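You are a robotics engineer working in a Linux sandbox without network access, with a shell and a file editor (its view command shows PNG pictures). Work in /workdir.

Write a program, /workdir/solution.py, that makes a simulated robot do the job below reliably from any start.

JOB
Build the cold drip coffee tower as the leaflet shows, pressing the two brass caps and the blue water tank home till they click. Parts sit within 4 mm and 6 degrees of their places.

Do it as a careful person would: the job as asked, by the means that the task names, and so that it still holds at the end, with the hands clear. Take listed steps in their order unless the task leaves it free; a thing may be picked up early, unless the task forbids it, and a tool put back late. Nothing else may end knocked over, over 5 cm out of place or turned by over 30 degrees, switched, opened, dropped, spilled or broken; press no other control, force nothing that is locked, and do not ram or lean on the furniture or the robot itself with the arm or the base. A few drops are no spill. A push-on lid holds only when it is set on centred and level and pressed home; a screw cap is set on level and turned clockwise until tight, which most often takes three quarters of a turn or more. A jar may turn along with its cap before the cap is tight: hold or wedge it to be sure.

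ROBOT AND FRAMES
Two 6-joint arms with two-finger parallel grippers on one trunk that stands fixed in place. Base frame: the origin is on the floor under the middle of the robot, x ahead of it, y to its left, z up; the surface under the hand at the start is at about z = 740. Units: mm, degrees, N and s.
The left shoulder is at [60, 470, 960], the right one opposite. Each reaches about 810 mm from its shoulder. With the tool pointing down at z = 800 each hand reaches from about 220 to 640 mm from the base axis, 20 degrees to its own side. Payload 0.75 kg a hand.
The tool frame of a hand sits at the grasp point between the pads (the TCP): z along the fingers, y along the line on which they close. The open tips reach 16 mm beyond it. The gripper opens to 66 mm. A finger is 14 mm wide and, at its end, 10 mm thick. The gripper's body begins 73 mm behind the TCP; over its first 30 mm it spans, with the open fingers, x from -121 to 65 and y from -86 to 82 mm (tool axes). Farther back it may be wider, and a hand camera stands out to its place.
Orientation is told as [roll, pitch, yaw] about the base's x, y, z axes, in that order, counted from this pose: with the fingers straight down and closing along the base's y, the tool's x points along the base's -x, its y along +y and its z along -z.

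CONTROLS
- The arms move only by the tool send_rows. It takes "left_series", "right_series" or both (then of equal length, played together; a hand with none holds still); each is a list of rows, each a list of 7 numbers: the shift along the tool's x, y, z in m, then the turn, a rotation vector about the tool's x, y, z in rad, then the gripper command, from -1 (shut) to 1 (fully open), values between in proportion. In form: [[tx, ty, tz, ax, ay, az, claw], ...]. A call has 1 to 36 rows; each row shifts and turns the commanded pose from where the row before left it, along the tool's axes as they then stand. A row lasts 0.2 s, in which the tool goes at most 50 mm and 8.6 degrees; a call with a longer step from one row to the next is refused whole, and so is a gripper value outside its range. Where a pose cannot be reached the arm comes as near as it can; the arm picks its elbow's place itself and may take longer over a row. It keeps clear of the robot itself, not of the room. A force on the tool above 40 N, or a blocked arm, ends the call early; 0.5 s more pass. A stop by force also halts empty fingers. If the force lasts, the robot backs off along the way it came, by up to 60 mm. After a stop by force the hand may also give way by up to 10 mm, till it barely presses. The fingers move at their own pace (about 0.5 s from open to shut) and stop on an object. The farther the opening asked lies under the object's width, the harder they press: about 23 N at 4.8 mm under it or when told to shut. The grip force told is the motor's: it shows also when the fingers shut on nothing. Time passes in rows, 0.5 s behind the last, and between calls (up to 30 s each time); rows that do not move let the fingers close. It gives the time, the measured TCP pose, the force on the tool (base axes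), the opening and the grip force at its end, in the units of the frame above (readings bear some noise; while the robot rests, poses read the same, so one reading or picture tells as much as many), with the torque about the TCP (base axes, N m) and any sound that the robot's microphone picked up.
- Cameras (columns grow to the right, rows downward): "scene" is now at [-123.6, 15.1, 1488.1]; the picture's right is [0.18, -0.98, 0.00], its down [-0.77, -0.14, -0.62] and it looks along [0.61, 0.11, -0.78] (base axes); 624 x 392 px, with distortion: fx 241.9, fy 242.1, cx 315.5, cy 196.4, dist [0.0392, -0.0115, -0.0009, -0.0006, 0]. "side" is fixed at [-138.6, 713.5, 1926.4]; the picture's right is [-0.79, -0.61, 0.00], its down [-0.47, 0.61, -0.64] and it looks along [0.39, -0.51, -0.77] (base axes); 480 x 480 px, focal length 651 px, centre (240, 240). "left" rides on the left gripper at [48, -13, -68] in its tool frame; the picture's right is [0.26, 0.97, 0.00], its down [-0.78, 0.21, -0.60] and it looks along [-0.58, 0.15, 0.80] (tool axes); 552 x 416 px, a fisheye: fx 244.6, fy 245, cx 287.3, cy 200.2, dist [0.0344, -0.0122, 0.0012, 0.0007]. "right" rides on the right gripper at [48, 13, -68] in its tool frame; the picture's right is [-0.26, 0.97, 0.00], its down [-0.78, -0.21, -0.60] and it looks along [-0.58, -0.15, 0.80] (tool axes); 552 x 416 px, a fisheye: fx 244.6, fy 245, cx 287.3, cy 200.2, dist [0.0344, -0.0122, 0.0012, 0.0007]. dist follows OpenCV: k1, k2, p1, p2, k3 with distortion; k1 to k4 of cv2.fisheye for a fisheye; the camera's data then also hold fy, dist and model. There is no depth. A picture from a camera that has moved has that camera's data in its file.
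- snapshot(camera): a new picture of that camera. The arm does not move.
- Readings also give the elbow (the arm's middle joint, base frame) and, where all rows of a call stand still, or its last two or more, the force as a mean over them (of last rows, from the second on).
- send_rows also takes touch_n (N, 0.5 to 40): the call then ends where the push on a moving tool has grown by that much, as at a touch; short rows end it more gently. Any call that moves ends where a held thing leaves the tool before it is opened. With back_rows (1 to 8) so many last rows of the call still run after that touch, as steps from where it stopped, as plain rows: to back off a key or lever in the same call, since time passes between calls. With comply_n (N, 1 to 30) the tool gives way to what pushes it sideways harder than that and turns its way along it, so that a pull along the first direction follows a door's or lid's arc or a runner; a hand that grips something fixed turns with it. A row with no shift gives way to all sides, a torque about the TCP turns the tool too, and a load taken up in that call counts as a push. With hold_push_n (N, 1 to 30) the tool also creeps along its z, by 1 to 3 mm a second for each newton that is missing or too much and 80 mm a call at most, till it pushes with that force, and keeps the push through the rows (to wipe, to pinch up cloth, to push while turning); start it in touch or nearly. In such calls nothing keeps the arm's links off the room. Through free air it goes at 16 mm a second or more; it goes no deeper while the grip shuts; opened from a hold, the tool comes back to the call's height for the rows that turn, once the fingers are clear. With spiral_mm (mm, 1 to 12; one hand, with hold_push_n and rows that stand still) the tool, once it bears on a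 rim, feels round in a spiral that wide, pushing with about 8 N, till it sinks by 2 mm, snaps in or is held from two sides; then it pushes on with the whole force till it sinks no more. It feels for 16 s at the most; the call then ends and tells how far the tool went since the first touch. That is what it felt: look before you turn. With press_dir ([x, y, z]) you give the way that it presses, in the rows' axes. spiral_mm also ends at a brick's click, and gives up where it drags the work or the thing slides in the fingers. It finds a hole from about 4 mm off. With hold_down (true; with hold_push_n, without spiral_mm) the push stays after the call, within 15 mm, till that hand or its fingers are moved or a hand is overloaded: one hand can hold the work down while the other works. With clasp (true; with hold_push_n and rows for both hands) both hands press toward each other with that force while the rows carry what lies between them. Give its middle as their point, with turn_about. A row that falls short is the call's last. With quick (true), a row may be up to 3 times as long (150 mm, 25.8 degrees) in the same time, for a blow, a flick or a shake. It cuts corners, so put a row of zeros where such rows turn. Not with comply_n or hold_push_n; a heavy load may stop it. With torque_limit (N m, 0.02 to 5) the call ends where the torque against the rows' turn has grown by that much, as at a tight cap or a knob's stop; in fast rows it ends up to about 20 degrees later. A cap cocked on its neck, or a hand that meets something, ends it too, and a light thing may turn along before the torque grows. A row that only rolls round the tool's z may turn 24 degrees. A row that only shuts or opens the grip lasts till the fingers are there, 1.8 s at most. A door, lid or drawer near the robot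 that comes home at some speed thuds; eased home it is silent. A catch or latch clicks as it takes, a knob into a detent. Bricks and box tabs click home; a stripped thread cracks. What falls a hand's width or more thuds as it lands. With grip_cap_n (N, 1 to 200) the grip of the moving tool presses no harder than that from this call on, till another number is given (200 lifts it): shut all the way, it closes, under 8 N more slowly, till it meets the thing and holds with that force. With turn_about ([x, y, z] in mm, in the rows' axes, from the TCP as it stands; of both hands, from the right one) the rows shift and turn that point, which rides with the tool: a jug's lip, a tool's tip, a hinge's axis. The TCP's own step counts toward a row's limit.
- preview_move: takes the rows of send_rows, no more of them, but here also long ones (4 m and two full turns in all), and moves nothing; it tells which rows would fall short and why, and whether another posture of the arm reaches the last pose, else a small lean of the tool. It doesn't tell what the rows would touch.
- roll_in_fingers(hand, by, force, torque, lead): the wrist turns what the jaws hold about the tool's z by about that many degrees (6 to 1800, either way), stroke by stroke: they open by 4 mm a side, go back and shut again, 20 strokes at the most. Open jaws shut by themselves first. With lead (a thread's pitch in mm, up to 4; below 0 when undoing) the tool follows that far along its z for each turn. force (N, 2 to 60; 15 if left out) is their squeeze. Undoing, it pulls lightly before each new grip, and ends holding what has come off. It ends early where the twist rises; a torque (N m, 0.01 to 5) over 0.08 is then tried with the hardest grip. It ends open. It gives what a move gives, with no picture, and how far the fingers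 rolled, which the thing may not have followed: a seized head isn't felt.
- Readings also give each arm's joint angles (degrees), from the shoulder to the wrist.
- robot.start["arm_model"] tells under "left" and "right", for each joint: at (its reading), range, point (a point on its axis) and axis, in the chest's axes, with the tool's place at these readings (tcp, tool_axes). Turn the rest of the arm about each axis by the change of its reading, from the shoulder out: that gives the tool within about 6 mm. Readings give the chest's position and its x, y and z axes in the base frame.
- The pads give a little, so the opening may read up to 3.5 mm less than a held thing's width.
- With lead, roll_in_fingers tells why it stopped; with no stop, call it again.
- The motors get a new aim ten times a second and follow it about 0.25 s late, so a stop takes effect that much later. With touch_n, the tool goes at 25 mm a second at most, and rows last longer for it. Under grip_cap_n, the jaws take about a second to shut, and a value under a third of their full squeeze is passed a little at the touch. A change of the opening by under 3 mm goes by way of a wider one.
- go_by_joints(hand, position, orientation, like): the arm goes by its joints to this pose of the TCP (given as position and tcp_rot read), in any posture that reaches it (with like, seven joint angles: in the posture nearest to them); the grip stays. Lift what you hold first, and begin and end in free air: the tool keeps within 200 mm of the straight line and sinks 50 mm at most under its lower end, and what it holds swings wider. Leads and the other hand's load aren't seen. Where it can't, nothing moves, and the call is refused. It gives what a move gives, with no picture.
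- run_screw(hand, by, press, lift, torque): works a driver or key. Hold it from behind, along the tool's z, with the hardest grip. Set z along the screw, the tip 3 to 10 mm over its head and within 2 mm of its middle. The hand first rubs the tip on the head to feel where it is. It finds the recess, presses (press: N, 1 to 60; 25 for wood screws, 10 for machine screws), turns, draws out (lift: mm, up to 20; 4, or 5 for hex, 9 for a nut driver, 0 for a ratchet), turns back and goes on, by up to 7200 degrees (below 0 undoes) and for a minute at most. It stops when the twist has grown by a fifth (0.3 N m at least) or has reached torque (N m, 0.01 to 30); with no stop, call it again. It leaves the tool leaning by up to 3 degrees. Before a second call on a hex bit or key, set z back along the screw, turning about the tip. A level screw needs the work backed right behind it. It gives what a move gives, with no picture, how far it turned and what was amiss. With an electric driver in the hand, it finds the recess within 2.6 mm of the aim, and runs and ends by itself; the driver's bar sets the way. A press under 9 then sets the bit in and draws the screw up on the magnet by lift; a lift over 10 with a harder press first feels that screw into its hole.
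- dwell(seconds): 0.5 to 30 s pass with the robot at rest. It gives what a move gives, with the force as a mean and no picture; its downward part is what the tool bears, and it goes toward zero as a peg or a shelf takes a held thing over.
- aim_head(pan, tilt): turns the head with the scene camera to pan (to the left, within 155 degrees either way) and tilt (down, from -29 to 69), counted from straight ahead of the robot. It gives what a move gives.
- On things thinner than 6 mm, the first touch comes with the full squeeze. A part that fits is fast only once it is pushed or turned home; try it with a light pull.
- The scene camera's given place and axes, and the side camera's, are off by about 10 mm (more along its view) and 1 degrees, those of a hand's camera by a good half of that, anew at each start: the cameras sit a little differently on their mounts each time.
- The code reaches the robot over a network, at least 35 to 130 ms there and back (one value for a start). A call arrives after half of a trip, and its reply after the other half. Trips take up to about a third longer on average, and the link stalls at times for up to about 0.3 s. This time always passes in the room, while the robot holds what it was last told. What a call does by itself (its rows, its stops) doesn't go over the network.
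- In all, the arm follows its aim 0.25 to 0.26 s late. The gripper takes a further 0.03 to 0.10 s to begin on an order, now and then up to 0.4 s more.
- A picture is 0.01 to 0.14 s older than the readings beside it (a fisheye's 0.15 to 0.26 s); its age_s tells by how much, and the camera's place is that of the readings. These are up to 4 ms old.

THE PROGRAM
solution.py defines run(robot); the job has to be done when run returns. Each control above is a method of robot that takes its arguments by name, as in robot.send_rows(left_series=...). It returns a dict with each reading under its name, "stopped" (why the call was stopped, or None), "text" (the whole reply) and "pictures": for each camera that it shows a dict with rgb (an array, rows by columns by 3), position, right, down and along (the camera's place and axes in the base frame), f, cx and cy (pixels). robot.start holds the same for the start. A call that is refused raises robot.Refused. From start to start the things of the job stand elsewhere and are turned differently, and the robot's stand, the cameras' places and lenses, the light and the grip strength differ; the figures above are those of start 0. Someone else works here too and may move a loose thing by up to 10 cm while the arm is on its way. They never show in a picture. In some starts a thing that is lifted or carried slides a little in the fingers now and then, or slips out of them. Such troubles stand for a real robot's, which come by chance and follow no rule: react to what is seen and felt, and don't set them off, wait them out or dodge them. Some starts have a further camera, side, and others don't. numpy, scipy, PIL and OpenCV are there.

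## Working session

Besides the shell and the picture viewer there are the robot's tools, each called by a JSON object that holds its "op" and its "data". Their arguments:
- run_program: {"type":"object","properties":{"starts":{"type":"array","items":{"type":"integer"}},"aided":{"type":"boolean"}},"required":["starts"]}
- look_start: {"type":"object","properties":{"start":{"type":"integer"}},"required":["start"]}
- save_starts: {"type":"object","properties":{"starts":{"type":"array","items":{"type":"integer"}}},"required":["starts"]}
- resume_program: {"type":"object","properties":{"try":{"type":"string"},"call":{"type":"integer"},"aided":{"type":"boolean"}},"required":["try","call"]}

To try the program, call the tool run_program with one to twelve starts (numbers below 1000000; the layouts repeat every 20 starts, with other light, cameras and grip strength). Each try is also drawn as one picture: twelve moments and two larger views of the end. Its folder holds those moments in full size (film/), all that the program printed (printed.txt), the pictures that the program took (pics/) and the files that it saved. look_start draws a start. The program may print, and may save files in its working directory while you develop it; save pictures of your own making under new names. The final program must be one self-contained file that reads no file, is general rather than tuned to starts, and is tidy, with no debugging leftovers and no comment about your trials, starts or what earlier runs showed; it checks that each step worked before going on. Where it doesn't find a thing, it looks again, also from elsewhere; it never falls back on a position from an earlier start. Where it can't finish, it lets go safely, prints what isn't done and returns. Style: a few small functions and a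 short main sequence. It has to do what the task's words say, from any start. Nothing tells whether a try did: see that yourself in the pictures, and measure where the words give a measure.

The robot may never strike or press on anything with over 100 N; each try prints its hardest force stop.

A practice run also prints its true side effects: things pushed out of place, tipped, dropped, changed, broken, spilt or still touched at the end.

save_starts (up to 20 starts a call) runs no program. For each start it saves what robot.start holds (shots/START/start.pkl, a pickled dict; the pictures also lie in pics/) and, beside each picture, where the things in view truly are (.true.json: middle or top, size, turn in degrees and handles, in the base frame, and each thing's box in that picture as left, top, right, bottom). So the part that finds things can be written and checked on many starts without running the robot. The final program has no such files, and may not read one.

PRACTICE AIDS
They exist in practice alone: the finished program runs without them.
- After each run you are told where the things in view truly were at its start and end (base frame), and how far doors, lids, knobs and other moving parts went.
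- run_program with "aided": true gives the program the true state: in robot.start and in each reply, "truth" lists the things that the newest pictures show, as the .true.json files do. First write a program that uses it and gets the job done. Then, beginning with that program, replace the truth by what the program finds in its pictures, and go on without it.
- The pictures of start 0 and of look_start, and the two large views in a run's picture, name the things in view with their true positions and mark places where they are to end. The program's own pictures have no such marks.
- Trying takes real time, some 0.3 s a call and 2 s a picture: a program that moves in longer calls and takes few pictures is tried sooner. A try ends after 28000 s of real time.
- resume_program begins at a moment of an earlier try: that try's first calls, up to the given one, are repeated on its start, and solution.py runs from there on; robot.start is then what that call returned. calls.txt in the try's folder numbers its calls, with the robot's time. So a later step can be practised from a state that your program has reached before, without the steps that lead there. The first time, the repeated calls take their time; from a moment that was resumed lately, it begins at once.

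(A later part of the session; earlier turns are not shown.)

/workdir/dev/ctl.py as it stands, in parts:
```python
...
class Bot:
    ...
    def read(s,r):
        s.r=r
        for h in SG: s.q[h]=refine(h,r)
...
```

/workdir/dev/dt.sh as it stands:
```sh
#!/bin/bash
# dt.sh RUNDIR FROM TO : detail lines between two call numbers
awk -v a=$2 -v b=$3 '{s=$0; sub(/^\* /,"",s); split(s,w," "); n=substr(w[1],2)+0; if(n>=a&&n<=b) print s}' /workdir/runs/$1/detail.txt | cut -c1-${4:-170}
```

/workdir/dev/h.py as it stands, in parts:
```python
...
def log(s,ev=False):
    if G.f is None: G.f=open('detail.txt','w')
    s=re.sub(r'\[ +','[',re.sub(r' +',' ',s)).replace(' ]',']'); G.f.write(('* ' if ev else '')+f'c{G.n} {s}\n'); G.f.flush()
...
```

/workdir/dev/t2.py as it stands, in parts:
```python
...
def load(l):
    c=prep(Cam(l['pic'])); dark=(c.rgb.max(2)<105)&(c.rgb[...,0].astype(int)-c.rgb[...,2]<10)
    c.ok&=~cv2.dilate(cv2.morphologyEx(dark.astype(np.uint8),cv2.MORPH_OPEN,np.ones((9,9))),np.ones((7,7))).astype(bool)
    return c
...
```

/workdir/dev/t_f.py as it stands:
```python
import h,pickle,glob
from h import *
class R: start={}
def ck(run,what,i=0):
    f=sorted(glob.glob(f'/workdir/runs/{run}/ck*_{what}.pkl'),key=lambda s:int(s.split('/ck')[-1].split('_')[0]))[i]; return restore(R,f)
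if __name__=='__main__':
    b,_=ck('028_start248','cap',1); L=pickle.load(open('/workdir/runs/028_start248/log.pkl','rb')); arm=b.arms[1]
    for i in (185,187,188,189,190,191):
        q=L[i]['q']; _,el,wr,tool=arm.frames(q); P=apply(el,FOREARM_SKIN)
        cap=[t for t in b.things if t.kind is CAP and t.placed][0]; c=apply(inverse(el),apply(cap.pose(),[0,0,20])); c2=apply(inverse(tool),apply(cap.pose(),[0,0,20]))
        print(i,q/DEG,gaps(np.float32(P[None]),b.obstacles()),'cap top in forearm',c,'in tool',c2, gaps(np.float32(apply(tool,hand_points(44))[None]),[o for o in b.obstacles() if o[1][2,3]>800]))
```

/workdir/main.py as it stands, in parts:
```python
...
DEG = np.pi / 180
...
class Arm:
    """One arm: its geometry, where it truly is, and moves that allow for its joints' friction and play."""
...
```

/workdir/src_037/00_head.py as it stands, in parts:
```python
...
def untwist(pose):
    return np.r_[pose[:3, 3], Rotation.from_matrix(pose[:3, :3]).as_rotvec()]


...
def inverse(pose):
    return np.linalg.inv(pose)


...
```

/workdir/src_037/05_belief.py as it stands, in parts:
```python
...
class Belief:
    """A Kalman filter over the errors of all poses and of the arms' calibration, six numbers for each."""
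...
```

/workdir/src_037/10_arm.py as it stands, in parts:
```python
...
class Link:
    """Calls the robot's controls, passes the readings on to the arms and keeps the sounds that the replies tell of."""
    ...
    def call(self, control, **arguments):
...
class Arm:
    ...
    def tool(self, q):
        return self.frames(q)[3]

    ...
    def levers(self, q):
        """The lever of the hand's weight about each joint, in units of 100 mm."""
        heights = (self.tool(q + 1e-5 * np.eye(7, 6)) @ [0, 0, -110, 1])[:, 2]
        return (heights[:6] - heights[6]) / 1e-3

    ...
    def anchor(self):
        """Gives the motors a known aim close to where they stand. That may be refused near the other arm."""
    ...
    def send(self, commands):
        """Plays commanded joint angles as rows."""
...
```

```bash
cd /workdir; dev/dt.sh 037_start268 600 700 150 | head -24; echo; dev/dt.sh 037_start268 1536 1580 150;  echo; dev/dt.sh 037_start256 280 310 150
```

```text
c602 L236 change_view r j3.1/0.1 cap 0.71/145 d3.2/0.2 e[1. -0.2 -1.4] lean 4.0/4 foot 257 off [-1.4 1. 46.8] mis 1.7 op 21.1 F[-8. -9. -4.]
c603 L237 change_view l j2.0/0.4 cap 0.77/17 d0.2/0.0 e[1.1 -0.3 -1.5] lean 4.1/4 foot 257 off [-1.4 0.8 46.6] mis 1.6
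c622 L238 line_up r j0.9/0.1 cap 0.74/140 d1.3/0.1 e[0.6 -1.2 -1.9] lean 3.4/4 foot 226 off [-0.3 -2.5 15.] mis 4.0 op 21.1 F[-6. -7. -5.]
c623 L239 line_up l j0.4/0.0 cap 0.00/0 d0.1/0.0 e[0.6 -1.3 -2.] lean 3.5/4 foot 226 off [-0.3 -2.5 15.] mis 4.1
c632 L240 line_up r j1.2/0.1 cap 0.72/145 d1.5/0.0 e[-1.2 -2. -1.5] lean 2.0/3 foot 226 off [-0.6 1.6 14.6] mis 1.8 op 21.1 F[6. 6. 2.]
c633 L241 line_up l j0.2/0.0 cap 0.83/12 d0.1/0.0 e[-1.2 -3. -1.5] lean 2.0/3 foot 226 off [-0.6 1.5 14.6] mis 1.8
c652 L242 line_up r j0.5/0.1 cap 0.72/144 d0.7/0.1 e[-0.9 -1.9 -1.8] lean 3.4/4 foot 225 off [-0.1 -6. 14.2] mis 7.6 op 21.1 F[0. 1. 0.]
c653 L243 line_up l j0.2/0.0 cap 0.70/14 d0.0/0.0 e[-0.9 -2. -1.8] lean 3.5/4 foot 225 off [-0.1 -6.1 14.2] mis 7.7
c670 L244 line_up r j0.6/0.1 cap 0.72/141 d0.8/0.1 e[-0.3 -1.7 -1.4] lean 2.8/3 foot 227 off [0.2 -4.5 16.6] mis 5.2 op 21.1 F[7. 8. 2.]
c671 L245 line_up l j0.1/0.0 cap 0.79/12 d0.0/0.0 e[-0.3 -1.7 -1.4] lean 2.8/3 foot 227 off [0.1 -4.6 16.6] mis 5.3
c673 L246 enter r j0.7/0.0 cap 0.72/143 d0.6/0.1 e[-0.2 -2.1 0.9] lean 3.1/3 foot 226 off [-0.2 -4.5 17.8] mis 5.4 op 21.1 F[-6. -8. -3.]
c677 L247 change_view r j0.5/0.1 cap 0.73/139 d0.7/0.1 e[-0.3 -1.5 -1.] lean 3.1/3 foot 229 off [0.3 -4.8 18.9] mis 5.5 op 21.1 F[-1. 0. -3.]
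c678 L248 change_view l j2.8/0.4 cap 0.56/72 d1.0/0.1 e[-0.6 -1.9 -0.2] lean 3.2/3 foot 229 off [0.6 -4.1 19.7] mis 5.0
c685 L249 line_up r j0.4/0.0 cap 0.72/143 d0.3/0.1 e[-0.2 -2.2 -0.] lean 1.4/1 foot 224 off [-0.2 0.3 14.] mis 0.4 op 21.1 F[9. 10. 4.]
c686 L250 line_up l j0.4/0.1 cap 0.67/70 d0.3/0.1 e[-0.1 -2.1 -0.3] lean 1.3/1 foot 224 off [-0.1 0.2 13.7] mis 0.3
c688 L251 enter r j0.6/0.0 cap 0.73/144 d0.5/0.1 e[-0.5 -2.5 1.6] lean 1.4/1 foot 223 off [-0.9 1.4 14.7] mis 1.7 op 21.1 F[1. 0. 2.]
c691 L252 change_view r j0.6/0.1 cap 0.69/144 d0.6/0.1 e[-0.5 -2. -0.2] lean 1.3/1 foot 222 off [-0.7 1.1 11.9] mis 1.3 op 21.1 F[4. 5. -0.]
c692 L253 change_view l j0.6/0.1 cap 0.52/74 d0.5/0.0 e[-0.4 -1.8 -0.6] lean 1.2/1 foot 222 off [-1.8 0.5 11.4] mis 1.9

c1536 L386 check l j0.5/0.0 cap 0.30/48 d0.0/0.0 e[-2.4 -2.3 -0.4] lean 5.7/0 foot 210 off [1.9 0.4 -0.3] mis 7.3
c1536 == nozzle t2357.9 cpu124
c1536 take nozzle right cost 4.4 at [307. -121.2 740.2] lean 0 hand tilt 1/1
c1542 L387 come_over r j0.8/0.1 nozzle 0.89/139 d0.0/0.0 e[-2. -2.1 0.2] lean 0.1/0 foot 0 rel [-10.3 10.5 42.] [-1.6 -2. 2.3] op 57.8 F[2. 1. 3.]
c1544 L388 come_over r j0.2/0.1 nozzle 0.89/141 d0.1/0.0 e[-1.9 -2.2 0.2] lean 0.1/0 foot 0 rel [-6.7 5.9 39.9] [-1. -1.1 1.6] op 57.8 F[2. 1. 4.]
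c1546 L389 come_over r j0.1/0.0 nozzle 0.89/143 d0.1/0.0 e[-1.9 -2.3 0.2] lean 0.1/0 foot 0 rel [-5.8 5.3 38.6] [-1. -0.8 1.3] op 57.8 F[1. 1. 4.]
c1548 L390 come_over r j0.1/0.0 nozzle 0.88/145 d0.2/0.0 e[-2.1 -2.2 0.2] lean 0.1/0 foot 0 rel [-3.4 4.2 36.1] [-0.7 -0.5 1.] op 57.8 F[2. 1. 4.]
c1550 L391 come_over r j0.1/0.0 nozzle 0.88/158 d0.1/0.0 e[-2.2 -2.2 0.2] lean 0.1/0 foot 0 rel [0.1 -1.7 23.9] [0.6 0.3 0.3] op 57.8 F[4. 6. -1.]
c1553 L392 grip r j0.3/0.0 nozzle 0.87/182 d0.1/0.0 e[-2.2 -2.4 0.2] lean 0.1/0 foot 0 rel [-0.7 2.6 6.7] [-0.4 -0.3 0.3] op 57.8 F[0. 0. 3.]
c1556 L393 come_over r j0.4/0.1 nozzle 0.88/162 d0.2/0.0 e[-2.4 -2.3 0.2] lean 0.1/0 foot 0 rel [0.7 -2.8 21.] [1.3 0.2 -0.6] op 57.8 F[5. 8. -3.]
c1558 L394 come_over r j0.2/0.0 nozzle 0.87/162 d0.2/0.0 e[-2.5 -2.3 0.2] lean 0.1/0 foot 0 rel [2.1 -3.4 20.5] [0.9 0.6 -0.7] op 57.8 F[5. 6. -4.]
c1560 L395 come_over r j0.1/0.0 nozzle 0.88/161 d0.2/0.0 e[-2.3 -2.2 0.2] lean 0.1/0 foot 0 rel [1.1 -3.3 22.5] [0.6 0.7 -0.3] op 57.8 F[6. 8. -4.]
c1562 L396 come_over r j0.1/0.0 nozzle 0.87/159 d0.1/0.0 e[-2.4 -2.4 0.2] lean 0.1/0 foot 0 rel [0.5 -2.5 24.9] [0.7 0.4 -0.6] op 57.8 F[6. 8. -3.]
c1564 L397 come_over r j0.1/0.0 nozzle 0.88/155 d0.1/0.0 e[-2.3 -2.4 0.2] lean 0.1/0 foot 0 rel [-0.5 -0.6 28.1] [0.1 0.1 0.1] op 57.8 F[6. 8. -3.]
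c1566 L398 grip r j0.2/0.0 nozzle 0.88/171 d0.2/0.0 e[-2.1 -2.4 0.2] lean 0.1/0 foot 0 rel [-3. 5.9 14.8] [-1.4 -0.5 -0.] op 57.8 F[0. 2. 3.]
c1569 L399 come_over r j0.2/0.0 nozzle 0.90/157 d0.1/0.0 e[-2.2 -2.3 0.2] lean 0.1/0 foot 0 rel [0.8 -2.5 25.9] [0.5 0.1 0.1] op 57.8 F[7. 8. -4.]
c1571 L400 come_over r j0.1/0.0 nozzle 0.90/156 d0.1/0.0 e[-2.2 -2.4 0.2] lean 0.1/0 foot 0 rel [0.7 -1.4 27.4] [0.1 0.3 -0.1] op 57.8 F[6. 9. -3.]
c1573 L401 come_over r j0.1/0.0 nozzle 0.88/155 d0.2/0.0 e[-2.2 -2.2 0.3] lean 0.1/0 foot 0 rel [-0.5 -1.4 28.2] [0.1 -0.1 0.2] op 57.8 F[6. 8. -5.]
c1575 L402 come_over r j0.1/0.0 nozzle 0.90/153 d0.2/0.0 e[-1.9 -2.3 0.3] lean 0.1/0 foot 0 rel [-0. 0.9 30.7] [0. 0.3 0.] op 57.8 F[5. 8. -2.]
c1577 L403 grip r j0.2/0.0 nozzle 0.87/170 d0.1/0.0 e[-1.9 -2.3 0.3] lean 0.1/0 foot 0 rel [-2.8 7.3 16.1] [-1.7 -0.9 -0.1] op 57.8 F[1. 2. 4.]
c1579 PRINT nozzle: the hand did not come down on it

c281 L119 come_over l j0.2/0.0 funnel 0.66/297 d0.1/0.0 e[3.7 0.9 -0.] lean 0.0/0 foot 0 rel [14.3 0.2 28.] [-0.2 -0.5 0.2]
c283 L120 come_over l j0.1/0.0 funnel 0.70/283 d0.0/0.0 e[3.7 0.9 -0.] lean 0.0/0 foot 0 rel [19.4 -0.1 31.7] [-0.4 -0.1 0.1]
c285 L121 come_over l j0.1/0.0 funnel 0.67/287 d0.0/0.0 e[3.7 0.9 -0.] lean 0.0/0 foot 0 rel [15.4 1.8 31.5] [-0.3 -0.7 0.1]
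c287 L122 come_over l j0.0/0.0 funnel 0.68/286 d0.1/0.0 e[3.6 0.9 -0.] lean 0.0/0 foot 0 rel [15.6 1.5 32.3] [-0.4 -0.7 0.4]
c289 L123 come_over l j0.0/0.0 funnel 0.67/285 d0.0/0.0 e[3.7 1. -0.] lean 0.0/0 foot 0 rel [17.2 2. 31.5] [-0.2 -0.5 0.4]
c292 L124 grip l j0.3/0.0 funnel 0.72/360 d0.0/0.0 e[3.7 1. -0.] lean 0.0/0 foot 0 rel [5.2 1.6 7.1] [-0.2 -0.1 -0.1]
c295 L125 come_over l j0.3/0.0 funnel 0.68/288 d0.0/0.0 e[3.7 0.9 0.] lean 0.0/0 foot 0 rel [18.6 0.5 30.9] [-0.2 -0.3 -0.]
c297 L126 come_over l j0.2/0.0 funnel 0.67/276 d0.2/0.0 e[3.6 1. 0.] lean 0.0/0 foot 0 rel [19.7 -0.6 33.3] [-0.2 -0.5 0.3]
c299 L127 come_over l j0.2/0.0 funnel 0.68/276 d0.2/0.0 e[3.7 0.8 0.] lean 0.0/0 foot 0 rel [20.9 1.8 33.3] [-0.4 -0.1 0.1]
c301 L128 come_over l j0.0/0.0 funnel 0.67/275 d0.1/0.0 e[3.7 1. 0.] lean 0.0/0 foot 0 rel [21.5 0.9 33.2] [-0.1 -0. -0.1]
c303 L129 come_over l j0.1/0.0 funnel 0.69/270 d0.1/0.0 e[3.8 0.9 0.] lean 0.0/0 foot 0 rel [22.8 0.4 34.5] [0.1 0. 0.1]
c305 L130 grip l j2.3/0.2 funnel 0.71/337 d0.5/0.0 e[3.5 0.7 0.2] lean 0.0/0 foot 0 rel [12.4 -2.5 13.4] [0.4 0.8 -0.4]
c307 PRINT funnel: the hand did not come down on it
c309 take funnel left cost 0.4 at [515.5 -11.4 740.2] lean 0 hand tilt 32/32
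```

```bash
cd /workdir/dev; export OPENBLAS_NUM_THREADS=1; cat > t_l.py <<'E'
from t_f import *
import sys
for run in sys.argv[1:]:
  b,_=ck(run,'beaker'); L=pickle.load(open(f'/workdir/runs/{run}/log.pkl','rb'))
  for arm in b.arms:
    X=[]
    for l in L:
        if l['h']==arm.name and l['fn'] in('come_over','grip','take','tour','change_view'):
            c=l['read']+DROOP*arm.levers(l['read'])+l['ways']*FRICTION
            A,B=arm.tool(c),arm.tool(l['command']); X.append(np.r_[l['n'],(B-A)[:3,3],A[:3,:3]@untwist(inverse(A)@B)[3:]/DEG*10])
    X=np.array(X); print(run,arm.name)
    for part in np.array_split(X,8): print('  ',np.median(part,0).round().astype(int))
E
python3 t_l.py 037_start268 037_start256 037_start259 | paste - - - | column -t -s$'\t' | cut -c1-200; grep -c go_by ../runs/037_start268/calls.txt; sed -n 700,704p ../runs/037_start268/calls.txt | cut -c1-400
```

```text
2
700 1269.8 s send_rows
701 1271.4 s send_rows
702 1272.2 s send_rows
703 1273.8 s send_rows
704 1274.6 s send_rowsbash: column: command not found
```

```bash
cd /workdir/dev; export OPENBLAS_NUM_THREADS=1; python3 t_l.py 037_start268 037_start256 037_start259 | paste - - - | cut -c1-200
```

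```text
037_start268 left	   [17  0  0 -1  2  0  0]	   [121   0   1   0   4   2   1]
   [218   0   1   2   1   0   2]	   [370   1   1   5   2  -2   1]	   [444   0   2   2   3  -1   1]
   [1045   -1    2    3    1   -1    2]	   [2182   -1    2    2    1    0    2]	   [2516    0    3    3    1   -1    4]
037_start268 right	   [85  0  0 -1 -1  1 -1]	   [168   1   0   1  -1   1  -3]
   [368   0   0   3   1   1  -2]	   [726   0   1   5   0   1  -2]	   [1545   -4    1   12    2    1    0]
   [1593   -5    4   27   18   -9    0]	   [1647   -5    0   12    4    0    0]	   [1870   -5    0   13    3    1    0]
037_start256 left	   [22 -1  0  0  1 -1  0]	   [175  -4   0   0   1  -1  -1]
   [298  -1   0  10  -6  -8   3]	   [338  -2   0  12  -4  -8   4]	   [377  -3   0   7   1  -6   5]
   [445  -1   1  -1   1   0   2]	   [512   0   0   0   0   1   0]	   [690   2   0   1   0   1  -1]
037_start256 right	   [31  0 -1  0 -1 -1  0]	   [95 -1  0  1  2  0  0]
   [236  -1   0   2   1   0  -1]	   [505  -2   1   3   2   1   0]	   [597  -2   1   4   2   0   0]
   [698  -2   0   2   2   0  -1]	   [744  -1   0   3   1  -2   1]	   [778  -1   1   2   2   0   1]
037_start259 left	   [11  0  0 -1  0  0  0]	   [70 -1  1  0  1  0  0]
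   [104  -2   0  -1  -1   1   0]	   [177  -2  -1   0   0   0   0]	   [255  -1   0   0   2  -2   0]
   [286  -2  -1  -1   1   1   0]	   [418  -1   0   0   1   0  -1]	   [548  -2   0  -2   3   2   1]
037_start259 right	   [33  0 -1  0 -2  0 -1]	   [66  1 -1  1  0  0 -1]
   [169   0  -1  -1  -1   1  -1]	   [238  -1  -1   0  -2   1   1]	   [322   0   0  -1  -1   3  -1]
   [361   0  -1   0   2   2   0]	   [426   1  -1   2   2  -2   0]	   [515   0  -3   1   1  -1   0]
```

```bash
cd /workdir/dev; export OPENBLAS_NUM_THREADS=1; cat > t_l2.py <<'E'
from t_f import *
import sys
run=sys.argv[1]; b,_=ck(run,'beaker'); arm=b.arms[sys.argv[2]=='right']; L=pickle.load(open(f'/workdir/runs/{run}/log.pkl','rb'))
for l in L:
    if l['h']==arm.name and int(sys.argv[3])<=l['n']<=int(sys.argv[4]):
        c=l['read']+DROOP*arm.levers(l['read'])+l['ways']*FRICTION
        print(l['n'],l['fn'],(l['read']/DEG).round().astype(int),l['ways'].astype(int),((l['command']-c)/DEG*10).round().astype(int))
E
python3 t_l2.py 037_start256 left 150 300;  grep -E '==|take ' ../runs/037_start256/detail.txt | grep -v ' L[0-9]' | head -12
```

```text
154 line_up [-59  50  53  -1  55  -2] [ 1  1  1  1 -1 -1] [-2 -4  7  1 -3 -1]
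159 line_up [-58  50  52  -2  56  -1] [ 1  1  1  1 -1 -1] [-4 -3  9  4 -6 -5]
164 line_up [-58  51  52  -2  56  -1] [ 1  1  1  1 -1 -1] [ -3 -10  12   3  -4  -4]
169 line_up [-58  51  51  -2  56  -1] [ 1  1  1  1 -1 -1] [ -4 -16  19   1  -6  -4]
172 enter [-58  51  52  -2  54  -1] [ 1  1  1  1 -1 -1] [-3 -6 15  1 -9 -2]
175 change_view [-58  51  49  -2  58  -1] [ 1 -1 -1  1  1 -1] [ -4 -10  17   1 -12  -3]
180 line_up [-58  50  53  -1  55  -1] [ 1  1  1  1 -1 -1] [ -3 -15  16   3  -8  -4]
185 line_up [-58  50  53  -1  55  -1] [ 1  1  1  1 -1 -1] [ -4 -17  10   2  -3  -5]
189 line_up [-59  50  52  -1  55  -2] [ 1  1  1  1 -1 -1] [ -3 -16  15   0  -8  -3]
192 enter [-59  50  53  -1  54  -2] [ 1  1  1  1 -1 -1] [ -4  -7  15   1 -10  -3]
196 change_view [-58  50  49  -1  58  -2] [ 1 -1 -1  1  1 -1] [ -5  -7  26   2 -17  -4]
201 line_up [-59  50  52  -2  55  -2] [ 1  1  1  1 -1 -1] [ -3 -11  24   4 -10  -5]
206 line_up [-58  51  51  -1  56  -2] [ 1  1  1  1 -1 -1] [ -5 -10  26   2 -15  -4]
210 line_up [-59  51  52  -2  55  -1] [ 1  1  1  1 -1 -1] [ -4 -14  16   4  -5  -5]
213 enter [-59  51  53  -2  54  -2] [ 1  1  1  1 -1 -1] [-4 -6 17  2 -9 -4]
217 change_view [-58  50  49  -2  58  -2] [ 1 -1 -1  1  1 -1] [ -5  -8  27   3 -15  -4]
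220 line_up [-59  50  53  -2  55  -1] [ 1  1  1  1 -1 -1] [-4 -8 14  4 -7 -8]
223 enter [-59  51  53  -2  54  -1] [ 1  1  1  1 -1 -1] [ -4  -8  21   3 -12  -4]
225 seat [-59  52  54  -1  52  -2] [ 1  1  1  1 -1 -1] [ -4  -6  18   1 -11  -1]
229 check [-58  51  45  -2  62  -2] [ 1 -1 -1  1  1 -1] [ -5 -13  18   2 -12  -4]
246 change_view [ -93   21  114   80   69 -135] [ 1  1  1  1 -1 -1] [-6  6  1 -1  6 -6]
251 change_view [-19  46  67 -69  91 113] [-1  1 -1 -1 -1  1] [-1 -9 16  0 -5  8]
256 line_up [-19  46  66 -69  91 113] [-1  1 -1 -1 -1  1] [  0 -12  22   1  -4   8]
260 line_up [-20  46  66 -69  91 113] [-1  1 -1 -1 -1  1] [  0 -13  23   1  -4   8]
269 check [-20  46  66 -69  91 113] [-1  1 -1 -1 -1  1] [  0 -14  24   1  -4   7]
272 come_over [-41  55  50 -25  51  43] [-1  1  1 -1 -1  1] [ -1 -10  21   2 -11   1]
274 come_over [-41  56  48 -24  51  44] [-1  1  1 -1 -1  1] [ -2 -10  24  -1 -10   1]
276 come_over [-41  56  49 -24  52  43] [-1  1  1 -1 -1  1] [ -2 -11  23  -2 -13   4]
278 grip [-41  59  50 -26  47  46] [-1  1  1 -1 -1  1] [ -1  -8  25  -4 -16   6]
281 come_over [-41  56  50 -25  50  44] [-1  1  1 -1 -1  1] [ -2 -17  17   0  -7   0]
283 come_over [-41  57  49 -25  51  44] [-1  1  1 -1 -1  1] [ -3 -20  25   2 -12  -2]
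285 come_over [-41  56  50 -25  51  44] [-1  1  1 -1 -1  1] [ -2 -16  14   0  -9  -3]
287 come_over [-41  56  50 -25  51  44] [-1  1  1 -1 -1  1] [ -3 -17  13   1  -9  -2]
289 come_over [-41  56  50 -25  51  44] [-1  1  1 -1 -1  1] [ -2 -18   9   1  -4  -1]
292 grip [-41  59  50 -26  48  46] [-1  1  1 -1 -1  1] [ -2 -10  14  -2 -17   3]
295 come_over [-41  56  49 -25  51  44] [-1  1  1 -1 -1  1] [ -2 -22  16   0  -7  -1]
297 come_over [-41  56  48 -25  52  43] [-1  1  1 -1 -1  1] [ -2 -24  20  -3 -12   4]
299 come_over [-41  56  49 -25  51  44] [-1  1  1 -1 -1  1] [ -2 -24  18   3 -11  -1]
c49 == beaker t113.8 cpu26
c49 take beaker left cost 0.0 at [404.8 189.5 740.] lean 0 hand tilt 14/14
c81 == dark post t169.8 cpu30
c81 take dark post left cost 0.1 at [560.9 331.4 752.] lean 0 hand tilt 11/11
c109 == dark post t222.1 cpu33
c109 take dark post left cost 0.2 at [559.8 272.1 752.1] lean 0 hand tilt 23/23
c230 == dark shelf t416.0 cpu48
c230 take dark shelf right cost 4.3 at [496.9 -331.8 754.1] lean 0 hand tilt 0/0
c269 == funnel t504.4 cpu52
c269 take funnel left cost 0.4 at [515.7 -11. 740.] lean 0 hand tilt 32/32
c309 take funnel left cost 0.4 at [515.5 -11.4 740.2] lean 0 hand tilt 32/32
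c354 take funnel left cost 0.4 at [515.5 -11.3 740.2] lean 0 hand tilt 32/32
```

```bash
cd /workdir; cat > solution.py <<'E'
import sys; sys.path[:0]=['/workdir/dev','/workdir']
import h
from h import *
def job(robot):
    link=Link(robot); belief=Belief(); arm=Arm(link,'right',belief); link.arms=[arm]; arm.anchor()
    def show(s):
        out=[]
        for sg in (1,-1):
            arm.send([arm.command+sg*np.array([2,3,3,3,3,3])*DEG]); arm.send([arm.command-sg*np.array([2,3,3,3,3,3])*DEG]); out.append(arm.read.copy())
        q=np.mean(out,0); A,B=arm.tool(q),arm.tool(arm.command); log(f'{s} {(A-B)[:3,3]} {untwist(inverse(B)@A)[3:]/DEG}',True)
    show('start')
    for k in range(8): link.call('send_rows',right_series=[[4e-5,0,0,0,0,0,1]]*36)
    show('tiny shifts (11.5)'); arm.anchor(); show('anchored')
    for k in range(8): link.call('send_rows',right_series=[[0,0,0,0,0,4e-5,1]]*36)
    show('tiny turns (0.66)'); arm.anchor(); show('anchored')
    for name,j,a in (('wrist',4,1),('shoulder',1,2.3),('elbow',2,1.5),('waist',0,1)):
        c=arm.command.copy(); arm.send([c+np.eye(6)[j]*a*DEG,c]*108); show(name); arm.anchor(); show('anchored')
def run(robot): h.run(robot,job)
E
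```

```text
(no output)
```

{"op": "run_program", "data": {"starts": [268], "aided": true}}

```text
start 268: the program ran to its end; ended at 371 s after 99 calls; force stops 0; side effects: none; picture: runs/038_start268/film.png
truly, at the start (base frame, mm): coffee tower base middle [420.0, -103.0, 759.0], turned 82.0 degrees; dark tower post middle [616.0, 314.0, 811.0], turned -74.0 degrees; pale tower post middle [648.0, 202.0, 802.0], turned -74.0 degrees; dark tower post middle [632.0, 258.0, 811.0], turned -74.0 degrees; pale tower post middle [663.0, 147.0, 802.0], turned -74.0 degrees; dark tower shelf middle [485.0, -367.0, 758.0], turned -95.0 degrees; pale tower shelf middle [575.0, -376.0, 758.0], turned -95.0 degrees; small glass beaker middle [365.0, 147.0, 775.0], turned 152.0 degrees; amber coffee funnel middle [397.0, 331.0, 770.0], turned 145.0 degrees; steel filter disc middle [377.0, 55.0, 754.0], turned 123.0 degrees; white drip dish middle [465.0, 206.0, 748.0], turned -13.0 degrees; brass drip nozzle middle [309.0, -119.0, 757.0], turned 59.0 degrees; wooden tank lid middle [561.0, 46.0, 753.0], turned 178.0 degrees; brass post cap middle [341.0, -488.0, 750.0], turned -37.0 degrees; brass post cap middle [564.0, -28.0, 750.0], turned 150.0 degrees; blue water tank middle [291.0, -296.0, 776.0], turned -40.0 degrees
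truly, at the end (base frame, mm): coffee tower base middle [420.0, -103.0, 759.0], turned 82.0 degrees; dark tower post middle [616.0, 314.0, 811.0], turned -74.0 degrees; pale tower post middle [648.0, 202.0, 802.0], turned -74.0 degrees; dark tower post middle [632.0, 258.0, 811.0], turned -74.0 degrees; pale tower post middle [663.0, 147.0, 802.0], turned -74.0 degrees; dark tower shelf middle [485.0, -367.0, 758.0], turned -95.0 degrees; pale tower shelf middle [575.0, -376.0, 758.0], turned -95.0 degrees; small glass beaker middle [365.0, 147.0, 775.0], turned 152.0 degrees; amber coffee funnel middle [397.0, 331.0, 770.0], turned 145.0 degrees; steel filter disc middle [377.0, 55.0, 754.0], turned 123.0 degrees; white drip dish middle [465.0, 206.0, 748.0], turned -13.0 degrees; brass drip nozzle middle [309.0, -119.0, 757.0], turned 59.0 degrees; wooden tank lid middle [561.0, 46.0, 753.0], turned 178.0 degrees; brass post cap middle [341.0, -488.0, 750.0], turned -37.0 degrees; brass post cap middle [564.0, -28.0, 750.0], turned 150.0 degrees; blue water tank middle [291.0, -296.0, 776.0], turned -40.0 degrees
```

```bash
cd /workdir; cat runs/038*/detail.txt | cut -c1-150
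```

```text
* c5 start [-0.4 0.8 -10.6] [1.1 1.3 -0.]
* c17 tiny shifts (11.5) [0.4 0.1 -10.8] [1. 1.1 -0.1]
* c22 anchored [1.5 0.5 -11.4] [1. 1.3 -0.]
* c34 tiny turns (0.66) [0.3 1.1 -10.8] [1. 1.3 0.]
* c39 anchored [-0.1 0.9 -9.9] [1. 1.3 -0.1]
* c49 wrist [0.6 0.6 -16.] [0.9 1.1 -0.1]
* c54 anchored [0.5 2.1 -9.4] [1.1 1.2 0.2]
* c64 shoulder [-9.6 -7. -11.7] [1.3 1.3 0.1]
* c69 anchored [0.8 -0.2 -9.5] [1. 1.1 -0.]
* c79 elbow [5.8 3.9 -3.9] [1. 1.2 -0.]
* c84 anchored [0.7 1.5 -8.7] [1. 1.2 0.]
* c94 waist [-2. -0.6 -1.5] [1.1 1.2 -0.]
* c99 anchored [0.4 1.1 -9.6] [1. 1.2 -0.1]
* c99 END looks 0 t371.0 wall 146 cpu 2 mem 94
```

```bash
cd /workdir; wc -l src/*.py main.py; cat solution.py
```

```text
    93 src/00_head.py
    60 src/05_belief.py
   105 src/08_shapes.py
   243 src/10_arm.py
   105 src/15_kinds.py
   172 src/20_picture.py
   177 src/25_find.py
   205 src/30_plan.py
   203 src/40_bench.py
   401 src/50_job.py
  1782 main.py
  3546 total
import sys; sys.path[:0]=['/workdir/dev','/workdir']
import h
from h import *
def job(robot):
    link=Link(robot); belief=Belief(); arm=Arm(link,'right',belief); link.arms=[arm]; arm.anchor()
    def show(s):
        out=[]
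        for sg in (1,-1):
            arm.send([arm.command+sg*np.array([2,3,3,3,3,3])*DEG]); arm.send([arm.command-sg*np.array([2,3,3,3,3,3])*DEG]); out.append(arm.read.copy())
        q=np.mean(out,0); A,B=arm.tool(q),arm.tool(arm.command); log(f'{s} {(A-B)[:3,3]} {untwist(inverse(B)@A)[3:]/DEG}',True)
    show('start')
    for k in range(8): link.call('send_rows',right_series=[[4e-5,0,0,0,0,0,1]]*36)
    show('tiny shifts (11.5)'); arm.anchor(); show('anchored')
    for k in range(8): link.call('send_rows',right_series=[[0,0,0,0,0,4e-5,1]]*36)
    show('tiny turns (0.66)'); arm.anchor(); show('anchored')
    for name,j,a in (('wrist',4,1),('shoulder',1,2.3),('elbow',2,1.5),('waist',0,1)):
        c=arm.command.copy(); arm.send([c+np.eye(6)[j]*a*DEG,c]*108); show(name); arm.anchor(); show('anchored')
def run(robot): h.run(robot,job)
```

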